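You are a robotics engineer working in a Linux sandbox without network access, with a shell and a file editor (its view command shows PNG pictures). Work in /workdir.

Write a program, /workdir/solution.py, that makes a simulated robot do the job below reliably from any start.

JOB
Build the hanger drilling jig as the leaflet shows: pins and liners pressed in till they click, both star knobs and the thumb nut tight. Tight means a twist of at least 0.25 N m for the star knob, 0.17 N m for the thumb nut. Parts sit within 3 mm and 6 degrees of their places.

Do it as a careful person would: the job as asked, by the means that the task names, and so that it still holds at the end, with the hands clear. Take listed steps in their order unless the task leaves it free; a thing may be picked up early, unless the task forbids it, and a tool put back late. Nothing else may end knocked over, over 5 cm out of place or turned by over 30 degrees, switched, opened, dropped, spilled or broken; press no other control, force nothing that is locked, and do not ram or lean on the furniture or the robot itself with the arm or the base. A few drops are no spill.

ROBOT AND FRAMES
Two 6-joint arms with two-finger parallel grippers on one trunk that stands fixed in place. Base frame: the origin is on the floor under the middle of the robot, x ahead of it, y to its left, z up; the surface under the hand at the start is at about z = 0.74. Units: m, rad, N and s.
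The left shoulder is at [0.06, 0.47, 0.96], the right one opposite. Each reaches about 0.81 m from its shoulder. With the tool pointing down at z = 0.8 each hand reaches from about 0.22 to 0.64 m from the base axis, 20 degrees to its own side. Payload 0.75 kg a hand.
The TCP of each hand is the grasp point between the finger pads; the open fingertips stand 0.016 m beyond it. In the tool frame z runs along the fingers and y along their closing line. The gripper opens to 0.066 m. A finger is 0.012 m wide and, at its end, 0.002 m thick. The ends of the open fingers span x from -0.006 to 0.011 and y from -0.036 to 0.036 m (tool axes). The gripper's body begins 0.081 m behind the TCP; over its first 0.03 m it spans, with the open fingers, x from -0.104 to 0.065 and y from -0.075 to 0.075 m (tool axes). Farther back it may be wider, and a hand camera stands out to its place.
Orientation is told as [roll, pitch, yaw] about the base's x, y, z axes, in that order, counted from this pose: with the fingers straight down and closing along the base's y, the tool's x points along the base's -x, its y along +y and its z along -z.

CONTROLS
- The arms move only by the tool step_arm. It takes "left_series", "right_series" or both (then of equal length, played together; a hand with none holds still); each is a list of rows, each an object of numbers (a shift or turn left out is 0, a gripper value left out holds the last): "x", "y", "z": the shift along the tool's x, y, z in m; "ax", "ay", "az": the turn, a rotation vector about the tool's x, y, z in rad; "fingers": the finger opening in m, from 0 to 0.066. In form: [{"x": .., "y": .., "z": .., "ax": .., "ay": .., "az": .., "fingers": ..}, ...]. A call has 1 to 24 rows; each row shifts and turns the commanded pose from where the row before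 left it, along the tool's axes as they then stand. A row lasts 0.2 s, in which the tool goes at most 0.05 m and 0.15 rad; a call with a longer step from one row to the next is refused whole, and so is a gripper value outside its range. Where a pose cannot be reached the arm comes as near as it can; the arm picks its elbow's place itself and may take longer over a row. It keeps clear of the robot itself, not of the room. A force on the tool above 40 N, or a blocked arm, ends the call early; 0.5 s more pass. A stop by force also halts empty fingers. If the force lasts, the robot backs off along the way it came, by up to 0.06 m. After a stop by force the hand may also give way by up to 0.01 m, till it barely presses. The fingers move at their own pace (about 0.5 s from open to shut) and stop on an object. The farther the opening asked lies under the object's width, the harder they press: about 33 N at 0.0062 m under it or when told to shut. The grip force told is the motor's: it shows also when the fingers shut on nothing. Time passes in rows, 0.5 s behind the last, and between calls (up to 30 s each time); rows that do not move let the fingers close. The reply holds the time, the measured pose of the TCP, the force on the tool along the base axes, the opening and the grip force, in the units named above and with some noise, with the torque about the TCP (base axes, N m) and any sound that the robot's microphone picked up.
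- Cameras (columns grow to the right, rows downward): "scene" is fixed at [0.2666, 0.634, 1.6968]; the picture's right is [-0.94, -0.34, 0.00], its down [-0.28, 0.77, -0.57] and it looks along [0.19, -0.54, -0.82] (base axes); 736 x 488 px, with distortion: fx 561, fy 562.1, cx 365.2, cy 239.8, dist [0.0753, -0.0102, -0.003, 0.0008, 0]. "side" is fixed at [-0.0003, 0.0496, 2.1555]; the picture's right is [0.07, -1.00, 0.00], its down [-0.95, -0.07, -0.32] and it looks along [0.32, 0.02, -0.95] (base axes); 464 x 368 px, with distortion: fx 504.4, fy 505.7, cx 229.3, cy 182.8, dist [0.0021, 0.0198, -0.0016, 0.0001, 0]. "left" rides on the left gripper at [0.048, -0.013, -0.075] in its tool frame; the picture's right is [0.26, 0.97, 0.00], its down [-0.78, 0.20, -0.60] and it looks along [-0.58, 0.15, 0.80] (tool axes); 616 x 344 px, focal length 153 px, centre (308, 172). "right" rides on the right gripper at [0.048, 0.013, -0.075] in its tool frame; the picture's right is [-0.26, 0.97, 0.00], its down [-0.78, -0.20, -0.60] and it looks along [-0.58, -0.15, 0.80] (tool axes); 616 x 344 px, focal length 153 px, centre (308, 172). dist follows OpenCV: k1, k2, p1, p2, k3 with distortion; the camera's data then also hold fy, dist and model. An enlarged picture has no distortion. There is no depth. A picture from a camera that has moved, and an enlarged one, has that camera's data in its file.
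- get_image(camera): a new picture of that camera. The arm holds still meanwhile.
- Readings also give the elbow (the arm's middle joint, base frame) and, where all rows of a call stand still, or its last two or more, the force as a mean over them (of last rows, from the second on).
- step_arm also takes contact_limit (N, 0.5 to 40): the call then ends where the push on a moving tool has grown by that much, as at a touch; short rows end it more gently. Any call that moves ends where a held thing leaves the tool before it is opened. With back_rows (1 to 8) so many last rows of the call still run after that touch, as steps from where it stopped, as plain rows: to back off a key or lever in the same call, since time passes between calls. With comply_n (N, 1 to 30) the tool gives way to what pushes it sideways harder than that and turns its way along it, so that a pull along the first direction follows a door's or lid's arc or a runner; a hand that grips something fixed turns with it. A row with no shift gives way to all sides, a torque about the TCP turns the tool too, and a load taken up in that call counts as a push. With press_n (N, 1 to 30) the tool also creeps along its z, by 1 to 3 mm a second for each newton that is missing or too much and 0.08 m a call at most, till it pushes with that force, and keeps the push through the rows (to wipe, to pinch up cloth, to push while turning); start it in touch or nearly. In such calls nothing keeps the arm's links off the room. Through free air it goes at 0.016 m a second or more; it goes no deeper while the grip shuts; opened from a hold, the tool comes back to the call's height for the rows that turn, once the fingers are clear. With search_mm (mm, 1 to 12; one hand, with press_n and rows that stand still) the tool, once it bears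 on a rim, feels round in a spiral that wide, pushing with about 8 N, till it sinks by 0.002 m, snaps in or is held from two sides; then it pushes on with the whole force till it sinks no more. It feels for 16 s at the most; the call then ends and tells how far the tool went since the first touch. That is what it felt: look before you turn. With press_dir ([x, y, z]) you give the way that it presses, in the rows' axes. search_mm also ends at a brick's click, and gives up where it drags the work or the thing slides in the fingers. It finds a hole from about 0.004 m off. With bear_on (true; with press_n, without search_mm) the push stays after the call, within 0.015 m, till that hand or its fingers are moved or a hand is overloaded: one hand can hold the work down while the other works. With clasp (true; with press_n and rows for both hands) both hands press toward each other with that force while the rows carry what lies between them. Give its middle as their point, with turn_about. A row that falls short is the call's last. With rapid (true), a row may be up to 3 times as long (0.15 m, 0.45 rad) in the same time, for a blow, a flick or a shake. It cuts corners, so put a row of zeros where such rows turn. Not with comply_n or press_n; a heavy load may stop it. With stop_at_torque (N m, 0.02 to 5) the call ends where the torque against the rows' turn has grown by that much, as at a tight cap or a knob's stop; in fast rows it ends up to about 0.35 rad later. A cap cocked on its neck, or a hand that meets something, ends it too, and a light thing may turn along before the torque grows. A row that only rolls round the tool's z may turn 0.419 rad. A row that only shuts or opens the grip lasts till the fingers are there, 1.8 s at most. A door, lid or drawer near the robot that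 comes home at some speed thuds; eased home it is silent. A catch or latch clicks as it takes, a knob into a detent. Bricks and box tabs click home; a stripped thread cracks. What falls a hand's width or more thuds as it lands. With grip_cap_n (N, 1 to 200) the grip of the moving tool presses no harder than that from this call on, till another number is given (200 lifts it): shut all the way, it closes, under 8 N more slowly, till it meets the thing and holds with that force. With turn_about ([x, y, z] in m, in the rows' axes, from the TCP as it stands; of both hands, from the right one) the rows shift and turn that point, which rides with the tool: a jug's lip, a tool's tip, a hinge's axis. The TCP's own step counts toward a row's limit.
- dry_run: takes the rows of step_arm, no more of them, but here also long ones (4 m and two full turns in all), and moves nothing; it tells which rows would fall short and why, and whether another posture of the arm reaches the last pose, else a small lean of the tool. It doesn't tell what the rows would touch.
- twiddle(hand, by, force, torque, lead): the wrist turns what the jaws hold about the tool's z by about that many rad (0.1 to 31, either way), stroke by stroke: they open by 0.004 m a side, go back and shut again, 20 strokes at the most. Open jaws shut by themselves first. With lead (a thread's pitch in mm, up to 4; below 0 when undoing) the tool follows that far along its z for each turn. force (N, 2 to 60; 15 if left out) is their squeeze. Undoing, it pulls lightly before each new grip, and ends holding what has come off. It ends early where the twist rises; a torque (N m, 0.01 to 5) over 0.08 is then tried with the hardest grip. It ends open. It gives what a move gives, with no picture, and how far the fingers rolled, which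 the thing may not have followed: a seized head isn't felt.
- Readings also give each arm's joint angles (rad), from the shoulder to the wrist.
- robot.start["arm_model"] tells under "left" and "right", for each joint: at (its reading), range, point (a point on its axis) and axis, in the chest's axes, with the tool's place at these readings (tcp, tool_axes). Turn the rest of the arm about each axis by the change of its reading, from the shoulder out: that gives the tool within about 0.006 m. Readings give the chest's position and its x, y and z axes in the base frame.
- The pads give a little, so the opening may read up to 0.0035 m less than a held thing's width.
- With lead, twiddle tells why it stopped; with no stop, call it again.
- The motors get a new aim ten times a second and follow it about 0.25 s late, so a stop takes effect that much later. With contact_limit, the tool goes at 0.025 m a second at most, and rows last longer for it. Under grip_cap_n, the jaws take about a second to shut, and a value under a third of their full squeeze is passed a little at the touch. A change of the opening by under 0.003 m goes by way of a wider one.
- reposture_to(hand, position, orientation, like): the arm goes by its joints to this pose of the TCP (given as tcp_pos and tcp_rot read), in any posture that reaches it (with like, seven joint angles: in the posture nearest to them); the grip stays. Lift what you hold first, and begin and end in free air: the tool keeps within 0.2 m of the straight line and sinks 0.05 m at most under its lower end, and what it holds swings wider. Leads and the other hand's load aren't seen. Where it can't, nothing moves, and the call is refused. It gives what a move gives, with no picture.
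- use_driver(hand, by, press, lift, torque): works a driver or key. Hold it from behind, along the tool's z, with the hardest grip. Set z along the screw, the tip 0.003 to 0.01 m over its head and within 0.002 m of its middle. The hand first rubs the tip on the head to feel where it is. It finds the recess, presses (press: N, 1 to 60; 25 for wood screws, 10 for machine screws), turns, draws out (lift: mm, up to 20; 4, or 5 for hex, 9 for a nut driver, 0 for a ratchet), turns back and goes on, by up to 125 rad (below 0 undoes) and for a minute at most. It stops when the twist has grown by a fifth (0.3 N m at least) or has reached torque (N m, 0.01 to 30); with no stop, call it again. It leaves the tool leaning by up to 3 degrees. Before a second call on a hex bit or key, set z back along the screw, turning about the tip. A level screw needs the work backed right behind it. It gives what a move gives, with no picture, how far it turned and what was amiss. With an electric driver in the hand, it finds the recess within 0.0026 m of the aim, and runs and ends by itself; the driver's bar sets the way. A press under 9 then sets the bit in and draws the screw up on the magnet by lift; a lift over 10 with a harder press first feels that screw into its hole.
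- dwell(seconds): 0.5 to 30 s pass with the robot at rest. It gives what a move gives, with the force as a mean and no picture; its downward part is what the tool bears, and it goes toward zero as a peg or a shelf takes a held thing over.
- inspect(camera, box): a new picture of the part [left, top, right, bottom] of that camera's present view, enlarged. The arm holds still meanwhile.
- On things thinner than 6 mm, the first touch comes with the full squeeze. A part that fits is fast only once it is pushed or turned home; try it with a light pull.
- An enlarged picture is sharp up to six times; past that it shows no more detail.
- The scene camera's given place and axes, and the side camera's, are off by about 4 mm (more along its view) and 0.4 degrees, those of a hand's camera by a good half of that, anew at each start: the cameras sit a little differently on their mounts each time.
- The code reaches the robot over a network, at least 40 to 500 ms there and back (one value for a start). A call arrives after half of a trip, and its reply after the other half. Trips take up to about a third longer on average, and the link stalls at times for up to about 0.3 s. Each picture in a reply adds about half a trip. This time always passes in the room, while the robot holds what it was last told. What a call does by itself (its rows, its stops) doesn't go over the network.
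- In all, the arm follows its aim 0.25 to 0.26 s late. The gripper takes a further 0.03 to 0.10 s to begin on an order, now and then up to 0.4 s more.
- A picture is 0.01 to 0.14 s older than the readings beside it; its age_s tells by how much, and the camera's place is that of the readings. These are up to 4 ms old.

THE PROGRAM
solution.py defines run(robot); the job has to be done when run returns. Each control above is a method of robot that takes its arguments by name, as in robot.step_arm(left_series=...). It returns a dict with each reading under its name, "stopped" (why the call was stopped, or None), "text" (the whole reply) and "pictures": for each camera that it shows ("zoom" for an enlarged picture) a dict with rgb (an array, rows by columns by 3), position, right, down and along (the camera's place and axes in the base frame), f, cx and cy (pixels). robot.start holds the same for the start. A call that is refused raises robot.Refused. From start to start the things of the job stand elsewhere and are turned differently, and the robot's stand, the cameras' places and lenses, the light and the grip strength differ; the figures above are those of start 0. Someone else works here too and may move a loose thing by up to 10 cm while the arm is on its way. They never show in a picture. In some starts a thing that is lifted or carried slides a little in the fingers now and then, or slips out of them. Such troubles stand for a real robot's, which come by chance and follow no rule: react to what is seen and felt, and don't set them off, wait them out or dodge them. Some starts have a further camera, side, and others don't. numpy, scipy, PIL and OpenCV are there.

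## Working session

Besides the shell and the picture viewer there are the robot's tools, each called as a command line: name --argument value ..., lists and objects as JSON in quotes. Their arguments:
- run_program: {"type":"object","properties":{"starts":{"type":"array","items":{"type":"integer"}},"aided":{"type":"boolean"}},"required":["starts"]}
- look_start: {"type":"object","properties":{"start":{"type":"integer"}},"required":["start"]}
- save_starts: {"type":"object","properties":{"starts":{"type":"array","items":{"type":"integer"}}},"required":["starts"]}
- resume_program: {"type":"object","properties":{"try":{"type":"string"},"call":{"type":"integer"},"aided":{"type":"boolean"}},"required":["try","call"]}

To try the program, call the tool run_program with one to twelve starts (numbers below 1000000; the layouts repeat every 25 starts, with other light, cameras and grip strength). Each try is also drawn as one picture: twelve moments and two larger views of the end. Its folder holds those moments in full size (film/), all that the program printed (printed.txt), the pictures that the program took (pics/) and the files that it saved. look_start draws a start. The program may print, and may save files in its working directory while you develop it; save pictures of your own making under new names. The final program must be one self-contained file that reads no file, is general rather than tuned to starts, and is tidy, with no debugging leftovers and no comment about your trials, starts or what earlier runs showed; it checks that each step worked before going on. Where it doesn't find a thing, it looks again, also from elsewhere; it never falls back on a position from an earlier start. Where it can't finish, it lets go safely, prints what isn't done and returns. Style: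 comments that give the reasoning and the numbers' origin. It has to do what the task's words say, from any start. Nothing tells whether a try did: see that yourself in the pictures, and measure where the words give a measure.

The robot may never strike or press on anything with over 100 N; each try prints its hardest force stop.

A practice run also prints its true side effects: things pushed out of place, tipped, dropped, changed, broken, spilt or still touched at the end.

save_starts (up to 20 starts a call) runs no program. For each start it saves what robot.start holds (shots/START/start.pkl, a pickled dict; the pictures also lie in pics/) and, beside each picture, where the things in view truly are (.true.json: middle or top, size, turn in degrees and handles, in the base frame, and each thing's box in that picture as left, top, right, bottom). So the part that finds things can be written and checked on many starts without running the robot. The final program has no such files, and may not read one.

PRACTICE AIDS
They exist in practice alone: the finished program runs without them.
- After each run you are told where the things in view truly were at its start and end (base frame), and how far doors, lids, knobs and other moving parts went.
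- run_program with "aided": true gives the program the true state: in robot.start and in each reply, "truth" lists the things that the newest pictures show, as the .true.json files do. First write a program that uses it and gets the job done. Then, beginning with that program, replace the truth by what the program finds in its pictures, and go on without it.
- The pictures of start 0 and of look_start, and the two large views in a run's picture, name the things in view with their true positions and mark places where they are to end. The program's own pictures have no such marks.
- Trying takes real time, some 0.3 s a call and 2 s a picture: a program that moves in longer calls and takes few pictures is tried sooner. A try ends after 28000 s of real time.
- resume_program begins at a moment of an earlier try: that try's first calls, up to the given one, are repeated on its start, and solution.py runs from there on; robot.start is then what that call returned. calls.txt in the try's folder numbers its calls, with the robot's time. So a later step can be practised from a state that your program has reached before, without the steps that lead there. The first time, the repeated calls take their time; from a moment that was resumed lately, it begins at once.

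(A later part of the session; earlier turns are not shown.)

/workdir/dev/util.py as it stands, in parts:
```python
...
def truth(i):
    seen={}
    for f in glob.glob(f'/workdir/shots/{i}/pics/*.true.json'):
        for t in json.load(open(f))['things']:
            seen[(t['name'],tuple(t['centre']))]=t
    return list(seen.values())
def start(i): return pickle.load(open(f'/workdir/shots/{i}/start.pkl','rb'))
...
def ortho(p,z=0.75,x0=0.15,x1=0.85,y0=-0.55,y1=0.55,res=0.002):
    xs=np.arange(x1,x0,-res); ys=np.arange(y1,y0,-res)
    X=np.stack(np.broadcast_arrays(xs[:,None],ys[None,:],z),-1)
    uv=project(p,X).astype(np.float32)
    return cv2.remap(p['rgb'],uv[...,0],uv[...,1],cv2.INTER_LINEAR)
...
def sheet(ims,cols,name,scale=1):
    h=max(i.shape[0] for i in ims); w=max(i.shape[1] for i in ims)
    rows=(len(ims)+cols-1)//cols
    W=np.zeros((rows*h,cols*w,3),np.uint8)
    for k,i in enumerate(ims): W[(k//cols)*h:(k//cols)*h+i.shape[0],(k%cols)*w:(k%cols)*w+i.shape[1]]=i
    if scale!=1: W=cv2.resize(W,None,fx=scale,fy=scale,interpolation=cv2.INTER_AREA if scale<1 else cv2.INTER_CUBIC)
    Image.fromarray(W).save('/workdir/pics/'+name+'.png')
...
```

```bash
cd /workdir; cat dev/vis.py dev/models.py dev/head.py dev/util.py
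```

```text
MM = 1e-3
class Box:
    def __init__(s, lx, ly, z0, z1, x=0, y=0):
        s.c = np.array([x, y, (z0+z1)/2])*MM; s.h = np.array([lx, ly, z1-z0])*MM/2
    def depth(s, X): return (s.h-np.abs(X-s.c)).min(-1)
    def creases(s):
        for k in range(3):
            a, b = np.eye(3)[[(k+1) % 3, (k+2) % 3]]; t = np.eye(3)[k]
            n = int(s.h[k]/MM+1.3); u = ((np.arange(n)+.5)/n*2-1)*s.h[k]
            for i in (-1, 1):
                for j in (-1, 1):
                    P = s.c+(i*a+j*b)*s.h+np.outer(u, t)
                    yield P, np.tile(t, (n, 1)), np.tile(a, (n, 1)), np.tile(b, (n, 1))
    def limbs(s, eye): return []
class Lathe:
    def __init__(s, profile, x=0, y=0, lobe=0):
        s.r, s.z = np.array(profile, float).T*MM; s.c = np.array([x, y, 0])*MM; s.lobe = lobe*MM
    def depth(s, X):
        d = X-s.c; r = np.interp(d[..., 2], s.z, s.r)
        if s.lobe: r = r+s.lobe*np.cos(5*np.arctan2(d[..., 1], d[..., 0]))
        return np.minimum(r-np.hypot(d[..., 0], d[..., 1]), np.minimum(d[..., 2]-s.z[0], s.z[-1]-d[..., 2]))
    def creases(s):
        for r, z in zip(s.r, s.z):
            n = 12*int(r/MM/3+1.6); a = np.arange(n)*2*np.pi/n
            e = np.c_[np.cos(a), np.sin(a), 0*a]; t = np.c_[-np.sin(a), np.cos(a), 0*a]
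            rr = r+s.lobe*np.cos(5*a); t = t*rr[:, None]-e*(5*s.lobe*np.sin(5*a))[:, None]
            yield s.c+e*rr[:, None]+[0, 0, z], t/np.linalg.norm(t, axis=1)[:, None], e, np.tile([0, 0, 1.], (n, 1))
    def limbs(s, eye):
        d = eye-s.c; out = []
        for r, r2, z, z2 in zip(s.r, s.r[1:], s.z, s.z[1:]):
            if r != r2 or s.lobe or np.hypot(d[0], d[1]) <= r: continue
            n = int((z2-z)/MM/1.5+.8); zs = z+(z2-z)*(np.arange(n)+.5)/n
            for sg in (-1, 1):
                a = np.arctan2(d[1], d[0])+sg*np.arccos(r/np.hypot(d[0], d[1]))
                out.append(s.c+np.c_[np.full(n, r*np.cos(a)), np.full(n, r*np.sin(a)), zs])
        return out
class Shape:
    def __init__(s, bodies, cuts=(), posts=()):
        s.bodies, s.cuts, s.posts = bodies, cuts, posts
        P, T, A, B = (np.vstack(v) for v in zip(*[c for b in (*bodies, *cuts, *posts) for c in b.creases()]))
        e = 0.3*MM
        q = np.array([s.depth(P+e*(i*A+j*B)) > 0 for i, j in ((1, 1.1), (-1, 1.1), (-1, -1.1), (1, -1.1))])
        n = q.sum(0)
        s.ok = (n > 0) & (n < 4)
        flat = (n == 2)
        # flat neighbourhoods are no creases, but chamfers are
        q2 = np.array([s.depth(P+e*(i*A+j*B)) > 0 for i, j in ((1, .3), (-1, .3), (-1, -.3), (1, -.3), (.3, 1), (-.3, 1), (-.3, -1), (.3, -1))])
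        s.ok = (q2.sum(0) != 4) & (q2.sum(0) > 0) & (q2.sum(0) < 8)
        s.allP, s.allT = P, T
        s.P, s.T = P[s.ok], T[s.ok]
        s.lo, s.hi = P.min(0), P.max(0)
    def depth(s, X):
        d = np.max([b.depth(X) for b in s.bodies], 0)
        for b in s.cuts: d = np.minimum(d, -b.depth(X))
        for b in s.posts: d = np.maximum(d, b.depth(X))
        return d
    def edges(s, eye):
        limbs = [p for b in (*s.bodies, *s.posts) for p in b.limbs(eye)]
        P = np.vstack([s.P, *limbs])
        return P, np.vstack([s.T, np.tile([0, 0, 1.], (len(P)-len(s.P), 1))])
    def hides(s, P, eye):
        """Which of the points P lie behind this shape, seen from eye."""
        d = eye-P; far = np.linalg.norm(d, axis=1); d = d/far[:, None]+1e-9
        a, b = (s.lo-P)/d, (s.hi-P)/d
        t0 = np.maximum(np.minimum(a, b).max(1), 0); t1 = np.minimum(np.maximum(a, b).min(1), far)
        out = np.zeros(len(P), bool); k = t1 > t0
        t = t0[k, None]+(t1-t0)[k, None]*np.linspace(0.1, 1, 24)**2
        out[k] = (s.depth(P[k, None]+t[..., None]*d[k, None]) > 0.12*MM).any(1)
        return out
from scipy.spatial import ConvexHull
class Hull:
    def __init__(s, pts): s.planes = ConvexHull(np.array(pts)*MM).equations
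    def hides(s, P, eye):
        a = P@s.planes[:, :3].T+s.planes[:, 3]; b = s.planes[:, :3]@eye+s.planes[:, 3]
        t = a/(a-b+1e-12)
        return np.where(b < a, t, 0).max(1).clip(0) < np.where(b > a, t, 1).min(1).clip(None, 1)
def fingers(width):
    out = []
    for s in (-1, 1):
        w = width/2/MM
        ring = lambda x0, x1, y0, y1, z: [(x, s*(w+y), z) for x in (x0, x1) for y in (y0, y1)]
        out += [Hull(ring(-2.5, 12.5, -1.5, 4.5, 17)+ring(-22, 23, 3, 28, -38)), Hull(ring(-22, 23, 3, 28, -38)+ring(-29, 31, 4, 30, -52)+ring(-29, 31, 4, 30, -70))]
    return out
def pose(p=(0, 0, 0), R=None):
    T = np.eye(4); T[:3, 3] = p
    if R is not None: T[:3, :3] = R
    return T
def apply(T, X): return X@T[:3, :3].T+T[:3, 3]
inv = np.linalg.inv
def nudge(T, d): return pose(T[:3, 3]+d[:3], Rot.from_rotvec(d[3:]).as_matrix()@T[:3, :3])
def gap(A, B): return np.r_[A[:3, 3]-B[:3, 3], Rot.from_matrix(A[:3, :3]@B[:3, :3].T).as_rotvec()]
class View:
    def __init__(s, pic):
        s.rgb = pic['rgb']; s.f = pic['f']; s.c = np.array([pic['cx'], pic['cy']])-0.5
        U, _, V = np.linalg.svd(np.array([pic['right'], pic['down'], pic['along']]).T)
        s.T = pose(pic['position'], U@V)
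        s.img = cv2.GaussianBlur(np.log(s.rgb.astype(np.float32)+25), (0, 0), 0.8)
        s.size = np.array(s.rgb.shape[1::-1])
    def px(s, X):
        c = (X-s.T[:3, 3])@s.T[:3, :3]
        return s.f*c[..., :2]/np.maximum(c[..., 2:], 1e-3)+s.c
    def holds(s, uv, m=2): return ((uv > m) & (uv < s.size-1-m)).all(-1)
def outline(view, shape, T, others=(), most=500):
    eye = view.T[:3, 3]; le = apply(inv(T), eye)
    P, D = shape.edges(le)
    k = view.holds(view.px(apply(T, P))); P, D = P[k], D[k]
    k = ~shape.hides(P, le); P, D = P[k], D[k]
    for o, To in others:
        k = ~o.hides(apply(inv(To)@T, P), apply(inv(To), eye)); P, D = P[k], D[k]
    return P, D
def normals(view, X, D):
    uv = view.px(X); t = view.px(X+D*1e-4)-uv
    t /= np.linalg.norm(t, axis=1)[:, None]+1e-9
    return uv, t, np.c_[-t[:, 1], t[:, 0]]
def profiles(view, uv, t, n, reach):
    """Edge strength (0..1) and sub-pixel place along each normal."""
    d = np.arange(-reach-2, reach+3)
    v = 0
    for k in (-1.5, 0, 1.5):
        m = ((uv+k*t)[:, None]+d[:, None]*n[:, None]).astype(np.float32)
        v = v+cv2.remap(view.img, m[..., 0], m[..., 1], cv2.INTER_LINEAR, borderMode=cv2.BORDER_REPLICATE)/3
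    g = (v[:, 2:]-v[:, :-2])/2
    grey = g.mean(-1); g = np.sqrt(grey**2+4*((g-grey[..., None])**2).sum(-1))
    a, b, c = g[:, :-2], g[:, 1:-1], g[:, 2:]
    peak = (b > a) & (b >= c)
    where = d[2:-2]+np.where(peak, (a-c)/(2*(a-2*b+c)-1e-9), 0)
    return peak*b**2/(b**2+0.025**2), where
def fit(view, shape, T, sigma, others=(), reach=(24, 8, 4), out=None):
    T0 = T; prior = np.diag(np.asarray(sigma, float)**-2)
    for L in reach:
        P, D = outline(view, shape, T, others)
        if len(P) < 12: return T, 0, prior
        X = apply(T, P); uv, t, n = normals(view, X, D@T[:3, :3].T)
        J = np.stack([((view.px(apply(nudge(T, e*1e-5), P))-uv)*n).sum(1)/1e-5 for e in np.eye(6)], 1)
        s, where = profiles(view, uv, t, n, L)
        d = np.zeros(6); d0 = gap(T, T0)
        for sg in np.geomspace(L/2, max(L/10, .8), 10):
            r = where-(J@d)[:, None]; w = s*np.exp(-r**2/(2*sg**2))
            ws = w.sum(1); r = (w*r).sum(1)/(ws+1e-9); c = ws/(ws+0.3)/sg**2/4
            H = (J.T*c)@J+prior
            d = d+np.linalg.solve(H, J.T@(c*r)-prior@(d+d0))
        T = nudge(T, d)
    r = where-(J@d)[:, None]
    hit = (s*np.exp(-r**2/(2*1.2**2))).max(1)
    if out is not None: out.update(P=P, D=D, hit=hit, res=(w*r).sum(1)/(w.sum(1)+1e-9), n=n)
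    return T, hit.mean(), H
def cyl(d, z0, z1, x=0, y=0): return Lathe([(d/2, z0), (d/2, z1)], x, y)
def make_base(lx=170, ly=230, h=18, pl=131.5, pw=41.5, pz=6, nl=34, nw=74, rl=61.5, rw=27.5, rz=15, sy=85, sd=10, sz=92.5, hx=70, hy=45, hd=11, sc=9):
    return Shape([Box(lx, ly, 0, h)]+[cyl(sc, h-1, h+.6, i*73, j*103) for i in (-1, 1) for j in (-1, 1)],
        [Box(pl, pw, pz, h), Box(nl, nw, pz, h)]+[b for j in (-1, 1) for b in (Box(rl, rw, rz, h, 0, j*sy), cyl(hd, 3, h, hx, j*hy))],
        [Lathe([(sd/2, 10), (sd/2, sz-1), (sd/2-1, sz)], 0, j*sy) for j in (-1, 1)])

def shift_search(view, shape, T, others, reach, k=3):
    """Best image shifts of the outline, by oriented edge maps."""
    P, D = outline(view, shape, T, others)
    if len(P) < 12: return [T]
    X = apply(T, P); uv, t, n = normals(view, X, D@T[:3, :3].T)
    q = 4
    maps = view.edge_maps(q)
    r = int(reach/q); maps = np.pad(maps, ((0, 0), (r, r), (r, r)))
    b = np.round(np.arctan2(n[:, 1], n[:, 0])/np.pi*8).astype(int) % 8
    score = np.zeros((2*r+1, 2*r+1), np.float32)
    for (u, v), j in set(zip(map(tuple, (uv/q).astype(int)), b)): score += maps[j, v:v+2*r+1, u:u+2*r+1]
    out = []
    z = ((X-view.T[:3, 3])@view.T[:3, 2]).mean()
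    for _ in range(k):
        v, u = np.unravel_index(score.argmax(), score.shape)
        out.append(nudge(T, np.r_[view.T[:3, :2]@[u-r, v-r]*q*z/view.f, 0, 0, 0]))
        score[max(v-3, 0):v+4, max(u-3, 0):u+4] = 0
    return out
def edge_maps(s, q):
    if not hasattr(s, 'maps'):
        gx, gy = (cv2.Sobel(s.img, -1, *o, scale=1/8) for o in ((1, 0), (0, 1)))
        w = np.float32([[1, 1, 1], [3.46*.707, -3.46*.707*1, 0], [3.46*.408, 3.46*.408, -3.46*.816]])/3*np.float32([[1], [1.73], [1.73]])
        gx, gy = gx@w.T, gy@w.T
        xx, yy, xy = (gx*gx).sum(-1), (gy*gy).sum(-1), (gx*gy).sum(-1)
        m = np.hypot(xx-yy, 2*xy); a = np.arctan2(2*xy, xx-yy)
        m = m/(m+0.03**2); H, W = m.shape; out = []
        for j in range(8):
            e = m*np.maximum(np.cos(a-j*np.pi/4), 0)**2
            e = cv2.dilate(cv2.blur(e, (2, 2)), np.ones((q, q), np.uint8))
            e = cv2.resize(e, (W//q+1, H//q+1), interpolation=cv2.INTER_AREA)
            out.append(cv2.GaussianBlur(e, (0, 0), 0.8))
        s.maps = np.array(out)
    return s.maps
View.edge_maps = edge_maps
def locate(view, shape, T, sigma, others=(), reach=60):
    return max((fit(view, shape, T1, sigma, others, (24, 10, 4)) for T1 in shift_search(view, shape, T, others, reach)), key=lambda r: r[1])
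def hand_of(e, h):
    return pose(e[h+'_tcp_pos'], rot_of(e[h+'_tcp_rot']))
def finger_list(e, h): return [(f, hand_of(e, h)) for f in fingers(e[h+'_width'])]
def rod(d, z0, z1, c0=0, c1=0, x=0, y=0, lobe=0):
    r = d/2
    return Lathe([(r-c0, z0)]*bool(c0 > 0)+[(r, z0+c0), (r, z1-c1)]+[(r-c1, z1)]*bool(c1 > 0), x, y, lobe)
def make_pin(d0=10, h0=11, d=16, h=40, c=1.2, cb=1.2, c0=1): return Shape([rod(d0, 0, h0, c0), rod(d, h0, h, cb, c)])
def make_washer(d=24, b=11, h=8, c=.7): return Shape([rod(d, 0, h, c, c)], [rod(b, 0, h)])
def make_liner(d0=20, h0=10, d=25, h=19.5, b=14, c=.8, c0=.8): return Shape([rod(d0, 0, h0, c0), rod(d, h0, h, 0, c)], [rod(b, 0, h)])
def make_bush(d0=13, h0=16, df=30, hf=20, d=22, h=37, b=8, c=.8, c0=.8): return Shape([rod(d0, 0, h0, c0), rod(df, h0, hf, 0, c), rod(d, hf, h, 0, c)], [rod(b, 0, h)])
def make_nut(d0=18, h0=6, d=24, h=18, b=6, c=.8): return Shape([rod(d0, 0, h0), rod(d, h0, h, 0, c)], [rod(b, 0, h)])
def make_knob(d0=22, h0=12, d=38, h=28, lobe=2.2, c=1.5): return Shape([rod(d0, 0, h0), rod(d, h0, h, 0, c, lobe=lobe)])
def make_keeper(l0=40, h0=16, l=64, w=20, h=21, b=7): return Shape([Box(l0, w, 0, h0), Box(l, w, h0, h)], [rod(b, 0, h)])
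def make_riser(l=60, w=26, h=48.5, b=12): return Shape([Box(l, w, 0, h)], [rod(b, 0, h)])
def make_strip(l=130, w=40, h=12): return Shape([Box(l, w, 0, h)])
def make_plate(l=200, w=50, l2=140, w2=50, h=10, b=12, sy=85, bl=21, lx=45, rl=42, rw=22, rz=7, sd=6, sz=36):
    return Shape([Box(w, l, 0, h), Box(l2, w2, 0, h)], [Box(rl, rw, rz, h)]+[c for j in (-1, 1) for c in (rod(b, 0, h, y=j*sy), rod(bl, 0, h, x=j*lx))], [rod(sd, rz, sz, 0, .6)])
import sys; sys.path.insert(0,'/workdir/dev')
from util import *
import time
exec(open('/workdir/dev/base0.py').read()); exec(open('/workdir/dev/kin.py').read()); exec(open('/workdir/dev/vis.py').read())
np.set_printoptions(precision=2,suppress=True,linewidth=200)
def draw(view,shape,T,others=(),img=None,col=(255,0,255),k=1):
    img=cv2.resize(view.rgb,None,fx=k,fy=k,interpolation=cv2.INTER_CUBIC) if img is None else img
    P,D=outline(view,shape,T,others)
    for u,v in (view.px(apply(T,P))+.5)*k-.5:
        img[int(round(v)),int(round(u))]=col
        if k>1: img[int(round(v))+1,int(round(u))]=col; img[int(round(v)),int(round(u))+1]=col
    return img
exec(open('/workdir/dev/models.py').read())
import inspect as _i
def fit_dims(make,obs,free,dims=None,iters=5,sig=(.02,.02,.02,.1,.1,.1)):
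    """obs: list of [view,T,others]; joint Gauss-Newton on dims and poses."""
    D={k:p.default for k,p in _i.signature(make).parameters.items()}; D.update(dims or {})
    for it in range(iters):
        S=make(**D); S2=[make(**{**D,k:D[k]+.004}) for k in free]
        Hs=np.eye(len(free))/1.5**2; g=np.zeros(len(free)); scs=[]
        for o in obs:
            out={}; v=o[0]; o[1],sc,H=fit(v,S,o[1],sig,o[2],(12,6,4) if it<2 else (4,),out); scs.append(sc)
            T=o[1]; le=apply(inv(T),v.T[:3,3]); P=out['P']; n=out['n']
            from scipy.spatial import cKDTree
            uv=v.px(apply(T,P))
            J=np.stack([((v.px(apply(nudge(T,e*1e-5),P))-uv)*n).sum(1)/1e-5 for e in np.eye(6)],1)
            K=[]
            for s2 in S2:
                A=np.vstack([s2.allP,s2.edges(le)[0]]); dd,ii=cKDTree(A).query(P)
                K.append(np.where(dd<2e-5,((v.px(apply(T,A[ii]))-uv)*n).sum(1)/.004,0))
            K=np.array(K).T
            t=np.c_[n[:,1],-n[:,0]]; s,where=profiles(v,uv,t,n,6); w=s*np.exp(-where**2/(2*(2.5 if it<2 else 1.5)**2)); r=(w*where).sum(1)/(w.sum(1)+1e-9); c=w.sum(1)/(w.sum(1)+.3)
            A=(J.T*c)@J+np.diag(np.array(sig)**-2.); B=(J.T*c)@K
            Hs+=(K.T*c)@K-B.T@np.linalg.solve(A,B); g+=K.T@(c*r)-B.T@np.linalg.solve(A,J.T@(c*r))
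        d=np.linalg.solve(Hs,g)
        for k,x in zip(free,d): D[k]=D[k]+x
    print(make.__name__,{k:round(float(x),2) for k,x in D.items()},'sc %.2f'%np.mean(scs))
    return D
import json,glob,pickle,numpy as np,cv2
from PIL import Image
def truth(i):
    seen={}
    for f in glob.glob(f'/workdir/shots/{i}/pics/*.true.json'):
        for t in json.load(open(f))['things']:
            seen[(t['name'],tuple(t['centre']))]=t
    return list(seen.values())
def start(i): return pickle.load(open(f'/workdir/shots/{i}/start.pkl','rb'))
def project(p,X):
    R=np.array([p['right'],p['down'],p['along']]); c=(np.asarray(X)-np.array(p['position']))@R.T
    x=c[...,0]/c[...,2]; y=c[...,1]/c[...,2]
    if 'dist' in p:
        k1,k2,p1,p2,k3=p['dist']; r2=x*x+y*y; g=1+k1*r2+k2*r2*r2+k3*r2**3
        x,y=x*g+2*p1*x*y+p2*(r2+2*x*x), y*g+p1*(r2+2*y*y)+2*p2*x*y
    return np.stack([p['f']*x+p['cx'],p.get('fy',p['f'])*y+p['cy']],-1)
def ortho(p,z=0.75,x0=0.15,x1=0.85,y0=-0.55,y1=0.55,res=0.002):
    xs=np.arange(x1,x0,-res); ys=np.arange(y1,y0,-res)
    X=np.stack(np.broadcast_arrays(xs[:,None],ys[None,:],z),-1)
    uv=project(p,X).astype(np.float32)
    return cv2.remap(p['rgb'],uv[...,0],uv[...,1],cv2.INTER_LINEAR)
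def load(run):
    L=pickle.load(open(glob.glob(f'/workdir/runs/{run}*/log.pkl')[0],'rb'))
    return L
def pic(e): return list(e['pictures'].values())[0]
def sheet(ims,cols,name,scale=1):
    h=max(i.shape[0] for i in ims); w=max(i.shape[1] for i in ims)
    rows=(len(ims)+cols-1)//cols
    W=np.zeros((rows*h,cols*w,3),np.uint8)
    for k,i in enumerate(ims): W[(k//cols)*h:(k//cols)*h+i.shape[0],(k%cols)*w:(k%cols)*w+i.shape[1]]=i
    if scale!=1: W=cv2.resize(W,None,fx=scale,fy=scale,interpolation=cv2.INTER_AREA if scale<1 else cv2.INTER_CUBIC)
    Image.fromarray(W).save('/workdir/pics/'+name+'.png')
def ray(p,uv):
    return np.array(p['along'])+np.array(p['right'])*(uv[0]-p['cx'])/p['f']+np.array(p['down'])*(uv[1]-p['cy'])/p['f']
def back(p,uv,z):
    d=ray(p,uv); o=np.array(p['position']); return o+d*(z-o[2])/d[2]
def tri(p1,u1,p2,u2):
    A=np.zeros((3,3)); b=np.zeros(3)
    for p,u in((p1,u1),(p2,u2)):
        d=ray(p,u); d/=np.linalg.norm(d); M=np.eye(3)-np.outer(d,d); A+=M; b+=M@np.array(p['position'])
    return np.linalg.solve(A,b)
```

View /workdir/start0/pics/000_scene.png

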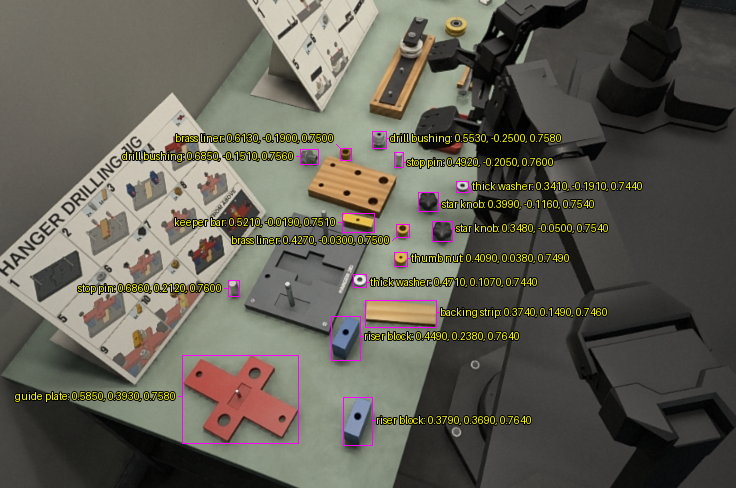

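```bash
cd /workdir; ls pics; cat solution.py | tail -60; python3 -c "
import sys; sys.path.insert(0,'dev')
from util import *
for t in truth(0): print(t)
s=start(0); print(s.keys()); print(s['arm_model'])
"
```

```text
close.png
leaf.png
leaf2.png
ov0.png
ov1.png
ov2.png
ov3.png
reach.png
UP=np.hypot(.3,.06); BEND=np.arctan2(.06,.3); FORE=.3; HAND=.2
FL=np.array([[0,0,1.],[0,1,0],[-1,0,0]])  # tool axes in the hand frame (x along the hand)
def fk(h,q):
    s=SIDE[h]
    R=rz(-s*q[0])@ry(q[1]); p=np.array([.06,.47*s,.96])+R@[.06,0,.3]
    R=R@ry(q[2]-np.pi/2); p=p+R@[FORE,0,0]
    R=R@rx(-s*q[3])@ry(q[4])@rx(-s*q[5])
    return p+R@[HAND,0,0], R@FL
def ik(h,p,R):
    s=SIDE[h]
    w=p-HAND*R[:,2]-[.06,.47*s,.96]
    az=np.arctan2(w[1],w[0]); r=np.hypot(w[0],w[1]); d=np.linalg.norm(w)
    c=(d*d-UP*UP-FORE*FORE)/(2*UP*FORE)
    if abs(c)>1: return None
    e=np.arccos(c)
    q1=np.arctan2(r,w[2])-np.arctan2(FORE*np.sin(e),UP+FORE*c)-BEND
    q2=e+BEND
    M=(rz(az)@ry(q1+q2-np.pi/2)).T@R@FL.T
    q4=np.arccos(np.clip(M[0,0],-1,1)); a=np.arctan2(M[1,0],-M[2,0]); b=np.arctan2(M[0,1],M[0,2])
    return np.array([-s*az,q1,q2,-s*a,q4,-s*b])
def lean(yaw,tilt): return rz(yaw)@ry(-tilt)@DOWN
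def q_of(r,h): return np.delete(np.array(r[h+'_joint angles']),2)
def project(p,X):
    R=np.array([p['right'],p['down'],p['along']]); c=(np.asarray(X)-np.array(p['position']))@R.T
    x=c[...,0]/c[...,2]; y=c[...,1]/c[...,2]
    if 'dist' in p:
        k1,k2,p1,p2,k3=p['dist']; r2=x*x+y*y; g=1+k1*r2+k2*r2*r2+k3*r2**3
        x,y=x*g+2*p1*x*y+p2*(r2+2*x*x), y*g+p1*(r2+2*y*y)+2*p2*x*y
    return np.stack([p['f']*x+p['cx'],p.get('fy',p['f'])*y+p['cy']],-1)
def rep(A,p,R):
    A.r=A.robot.reposture_to(hand=A.h, position=list(map(float,p)), orientation=list(map(float,rpy_of(R))))
    A.p,A.R=np.array(p,float),R
def zoom_at(robot,cam,pic,X,k,tag,r=None):
    H,W=pic['rgb'].shape[:2]; u,v=project(pic,X); w,h=W/k/2,H/k/2
    u=np.clip(u,w,W-w); v=np.clip(v,h,H-h)
    z=robot.inspect(camera=cam,box=[int(u-w),int(v-h),int(u+w),int(v+h)])
    d=dict(r or {}); d.update(z); keep(d,tag); return z['pictures']['zoom']
def run(robot):
    np.set_printoptions(precision=1,suppress=True,linewidth=200)
    L = Arm(robot, 'left'); Rr = Arm(robot, 'right')
    rng=np.random.default_rng(2); out=[]
    rep(Rr,[0.2,-0.6,1.05], lean(0,0))
    A=L
    q=ik('left',np.array([.52,.05,.92]),lean(-.7,.5)); rep(A,*fk('left',q))
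    q=q+[.03,-.05,.04,.03,.03,.03]
    for i in range(12):
        q=q+np.array([1,-1,1,1,1,1])*.002; rep(A,*fk('left',q)); print(A.r['time_s'],(ik(A.h,*A.pose())-q)*1e3)
    def band(q):
        rw=.3*np.sin(q[1])+.06*np.cos(q[1])+.3*np.sin(q[1]+q[2])
        return np.array([0,.041*rw,.011,-.001,.001,0]),np.array([.0035,.0265*rw+.001,.010,.003,.003,.006])
    for mode in('rep','step'):
      for k in range(5):
        P=np.array([.52,.05,.93])+rng.uniform(-.02,.02,3); R=lean(-.7+rng.uniform(-.1,.1),.55); qd=ik('left',P,R); s=mode
        for it in range(5):
            qm=ik(A.h,*A.pose()); c,hw=band(qd); d=qd-qm; sg=np.where(abs(d)>[.001,.001,.002,.003,.002,.004],np.sign(d),0)
            aim=np.where(sg==0,qm,qd)-c+sg*hw
            if mode=='rep': rep(A,*fk('left',aim))
            else: A.go(*fk('left',aim),quiet=True)
            s+=' %s'%((A.pose()[0]-P)*1e3)
        print(s,A.r['time_s'])
{'name': 'backing strip', 'centre': [0.374, 0.149, 0.746], 'size': [0.04, 0.13, 0.012], 'yaw': 105.0, 'tilt': 0, 'foot_top_z': [0.74, 0.752], 'box': [294, 111, 310, 156]}
{'name': 'guide plate', 'centre': [0.585, 0.393, 0.758], 'size': [0.2, 0.14, 0.036], 'yaw': 172.0, 'tilt': 0, 'foot_top_z': [0.74, 0.776], 'box': [330, 182, 362, 221]}
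{'name': 'riser block', 'centre': [0.379, 0.369, 0.764], 'size': [0.026, 0.06, 0.049], 'yaw': -1.0, 'tilt': 0, 'foot_top_z': [0.74, 0.789], 'box': [362, 148, 386, 162]}
{'name': 'thick washer', 'centre': [0.341, -0.191, 0.744], 'size': [0.025, 0.024, 0.008], 'yaw': -39.0, 'tilt': 0, 'foot_top_z': [0.74, 0.748], 'box': [160, 79, 174, 91]}
{'name': 'drill bushing', 'centre': [0.685, -0.151, 0.756], 'size': [0.032, 0.03, 0.037], 'yaw': -58.0, 'tilt': 105, 'foot_top_z': [0.732, 0.78]}
{'name': 'riser block', 'centre': [0.449, 0.238, 0.764], 'size': [0.026, 0.06, 0.049], 'yaw': -5.0, 'tilt': 0, 'foot_top_z': [0.74, 0.789], 'box': [313, 157, 335, 177]}
{'name': 'thick washer', 'centre': [0.471, 0.107, 0.744], 'size': [0.025, 0.024, 0.008], 'yaw': -178.0, 'tilt': 0, 'foot_top_z': [0.74, 0.748], 'box': [277, 156, 285, 164]}
{'name': 'drill bushing', 'centre': [0.553, -0.25, 0.758], 'size': [0.032, 0.03, 0.037], 'yaw': 35.0, 'tilt': 0, 'foot_top_z': [0.74, 0.777]}
{'name': 'keeper bar', 'centre': [0.521, -0.019, 0.751], 'size': [0.02, 0.064, 0.021], 'yaw': 94.0, 'tilt': 0, 'foot_top_z': [0.74, 0.761], 'box': [235, 161, 243, 176]}
{'name': 'stop pin', 'centre': [0.686, 0.212, 0.76], 'size': [0.016, 0.016, 0.04], 'yaw': 21.0, 'tilt': 0, 'foot_top_z': [0.74, 0.78], 'box': [295, 210, 299, 219]}
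{'name': 'star knob', 'centre': [0.399, -0.116, 0.754], 'size': [0.041, 0.039, 0.028], 'yaw': 56.0, 'tilt': 0, 'foot_top_z': [0.74, 0.768], 'box': [190, 111, 209, 125]}
{'name': 'brass liner', 'centre': [0.427, -0.03, 0.75], 'size': [0.026, 0.025, 0.02], 'yaw': -120.0, 'tilt': 0, 'foot_top_z': [0.74, 0.759]}
{'name': 'stop pin', 'centre': [0.492, -0.205, 0.76], 'size': [0.016, 0.016, 0.04], 'yaw': 67.0, 'tilt': 0, 'foot_top_z': [0.74, 0.78]}
{'name': 'star knob', 'centre': [0.348, -0.05, 0.754], 'size': [0.041, 0.039, 0.028], 'yaw': -97.0, 'tilt': 0, 'foot_top_z': [0.74, 0.768], 'box': [217, 98, 236, 117]}
{'name': 'brass liner', 'centre': [0.613, -0.19, 0.75], 'size': [0.026, 0.025, 0.02], 'yaw': -50.0, 'tilt': 0, 'foot_top_z': [0.74, 0.759]}
{'name': 'thumb nut', 'centre': [0.409, 0.038, 0.749], 'size': [0.025, 0.024, 0.018], 'yaw': -148.0, 'tilt': 0, 'foot_top_z': [0.74, 0.758], 'box': [256, 133, 265, 142]}
dict_keys(['stopped', 'text', 'time_s', 'left_tcp_pos', 'left_tcp_rot', 'left_contact_force', 'left_ft_torque', 'left_width', 'left_grip_force', 'left_joint angles', 'left_elbow', 'right_tcp_pos', 'right_tcp_rot', 'right_contact_force', 'right_ft_torque', 'right_width', 'right_grip_force', 'right_joint angles', 'right_elbow', 'chest position', 'chest axes', 'pictures', 'arm_model'])
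{'left': {'at': [1.03969, 0.16808, 0.0, 1.24285, 0.00279, 1.75336, 1.0383], 'range': [[-3.05433, 3.05433], [-1.81514, 1.22173], [0.0, 0.0], [0.03491, 3.10669], [-3.05433, 3.05433], [-1.8326, 2.19911], [-3.05433, 3.05433]], 'point': [[0.06, 0.47, -0.048], [0.06, 0.47, 0.0], [0.06, 0.47, 0.0], [0.1152, 0.3761, 0.2858], [0.2152, 0.2059, 0.3176], [0.2652, 0.1207, 0.3336], [0.2637, 0.1227, 0.2288]], 'axis': [[0.0, 0.0, -1.0], [0.8622, 0.5065, 0.0], [0.0, 0.0, 0.0], [0.8622, 0.5065, 0.0], [-0.5001, 0.8512, -0.1592], [0.8624, 0.5061, -0.0028], [0.0139, -0.0182, 0.9997]], 'slides': [False, False, False, False, False, False, False], 'tcp': [0.2625, 0.1244, 0.1339], 'tool_axes': [[-0.9999, 0.0008, 0.0131], [0.0011, 0.9998, 0.0182], [-0.0131, 0.0182, -0.9997]]}, 'right': {'at': [0.89448, 0.23946, 0.0, 1.49487, 0.00157, 1.42908, 0.89117], 'range': [[-3.05433, 3.05433], [-1.81514, 1.22173], [0.0, 0.0], [0.03491, 3.10669], [-3.05433, 3.05433], [-1.8326, 2.19911], [-3.05433, 3.05433]], 'point': [[0.06, -0.47, -0.0481], [0.06, -0.47, 0.0], [0.06, -0.47, 0.0], [0.1407, -0.3694, 0.2773], [0.2642, -0.2155, 0.2448], [0.326, -0.1385, 0.2285], [0.3244, -0.1402, 0.1238]], 'axis': [[0.0, 0.0, 1.0], [-0.7799, 0.6259, 0.0], [0.0, 0.0, 0.0], [-0.7799, 0.6259, 0.0], [0.6175, 0.7695, -0.1628], [-0.7798, 0.626, 0.0015], [-0.0148, -0.016, -0.9998]], 'slides': [False, False, False, False, False, False, False], 'tcp': [0.3231, -0.1417, 0.0288], 'tool_axes': [[-0.9999, -0.0022, 0.014], [-0.0025, 0.9999, -0.016], [-0.014, -0.016, -0.9998]]}}
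```

View /workdir/pics/leaf2.png

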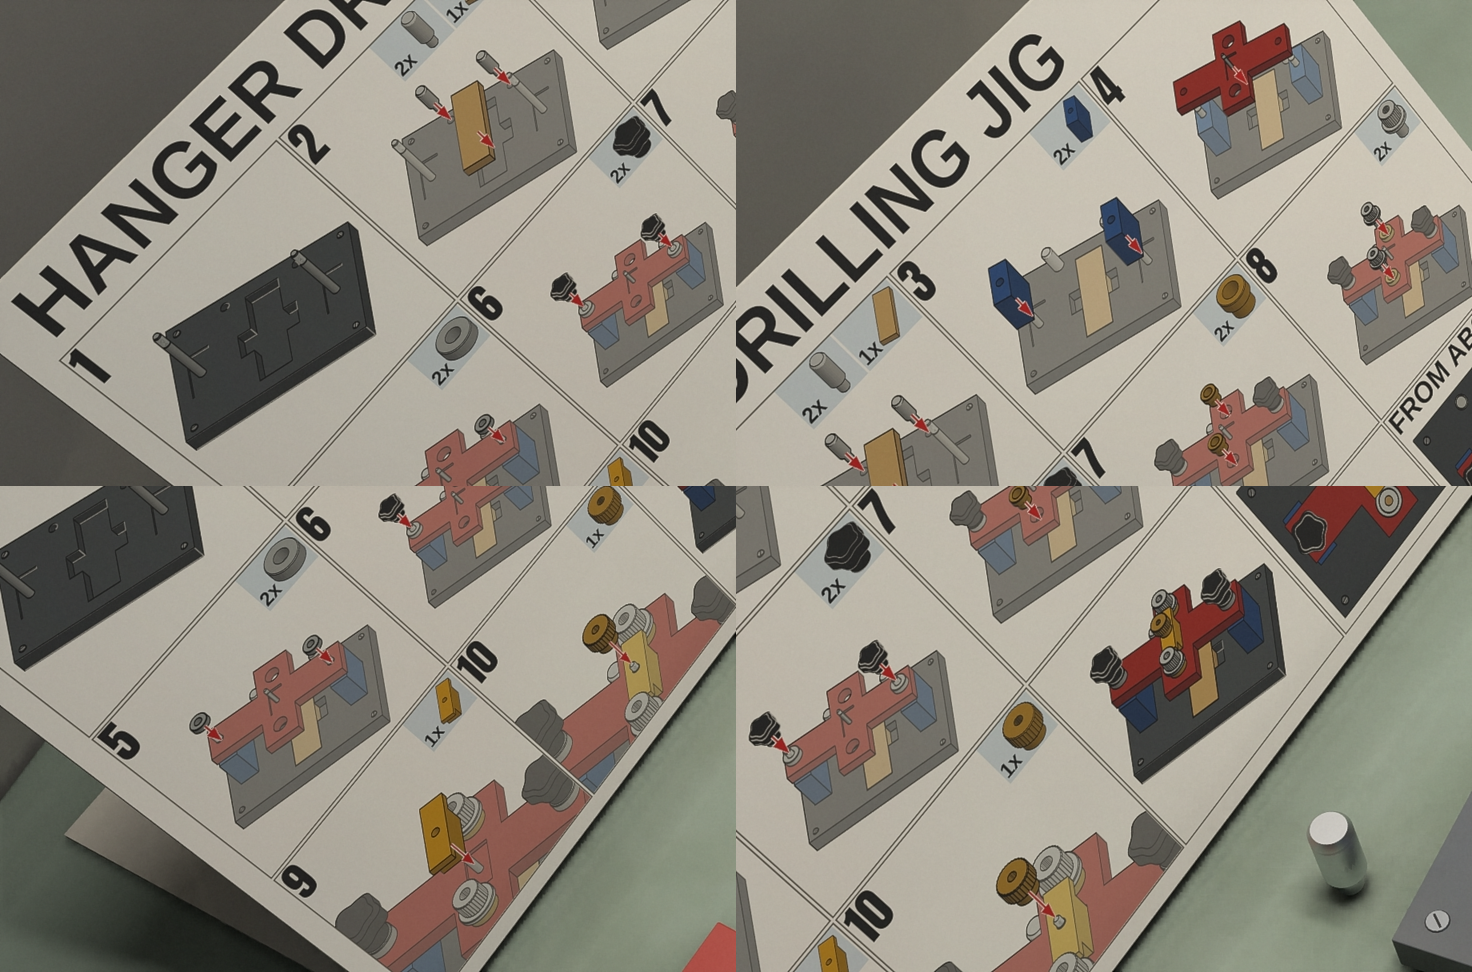

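View /workdir/pics/close.png

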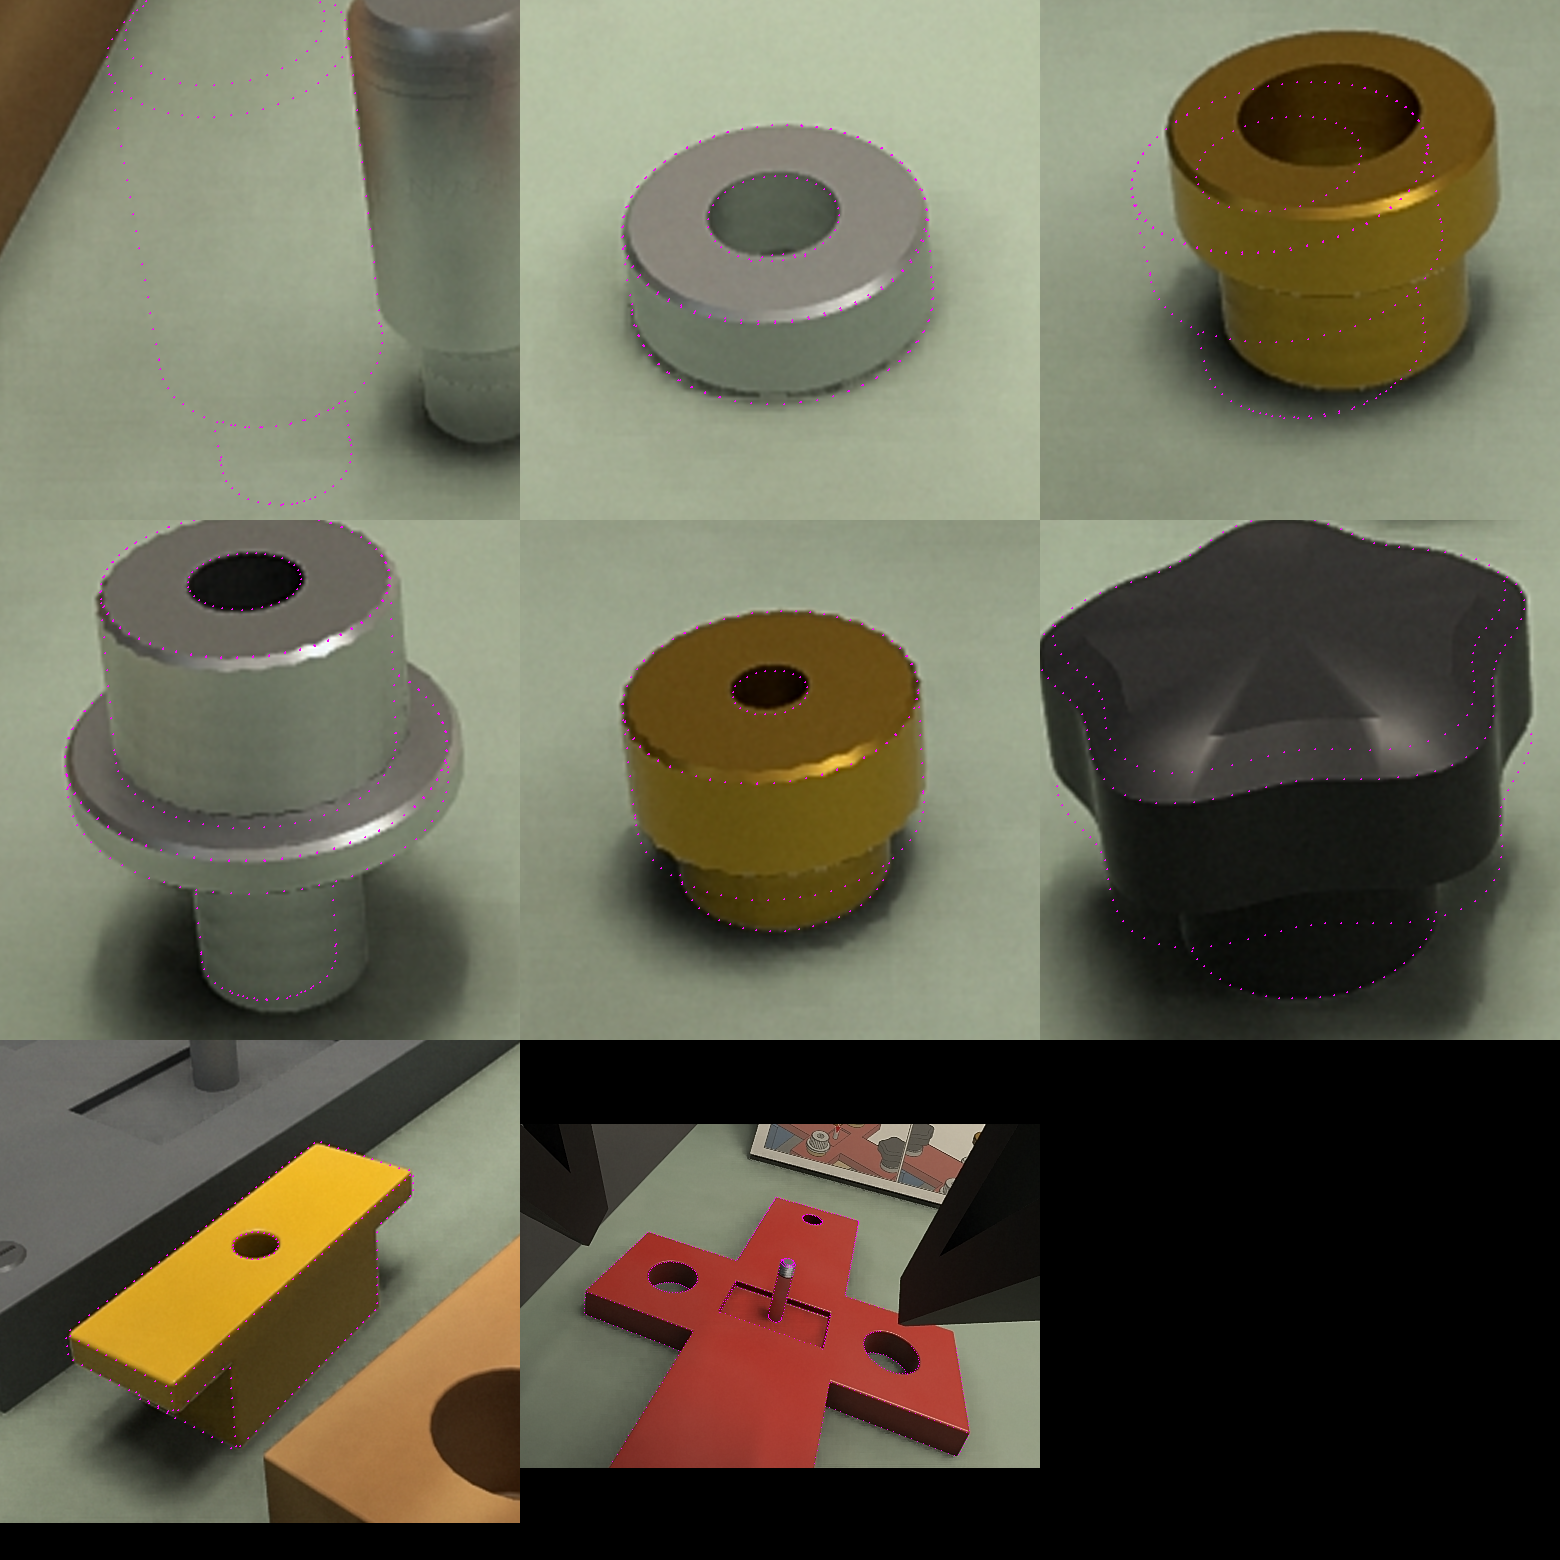

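```bash
cd /workdir; python3 -c "
import sys; sys.path.insert(0,'dev')
from util import *
ims=[]
for i in range(20):
    s=start(i); ims.append(ortho(s['pictures']['scene'],z=.745,x0=.15,x1=.95,y0=-.65,y1=.65,res=.0033))
sheet(ims,4,'ov0')
"; ls -la /tmp/fits.pkl; cat runs/009_start2/printed.txt | head -5; ls runs/009_start2
```

```text
-rw-r--r-- 1 agent agent 82494 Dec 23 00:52 /tmp/fits.pkl
calls.txt
film
film.png
log.pkl
pics
printed.txt
solution.py
```

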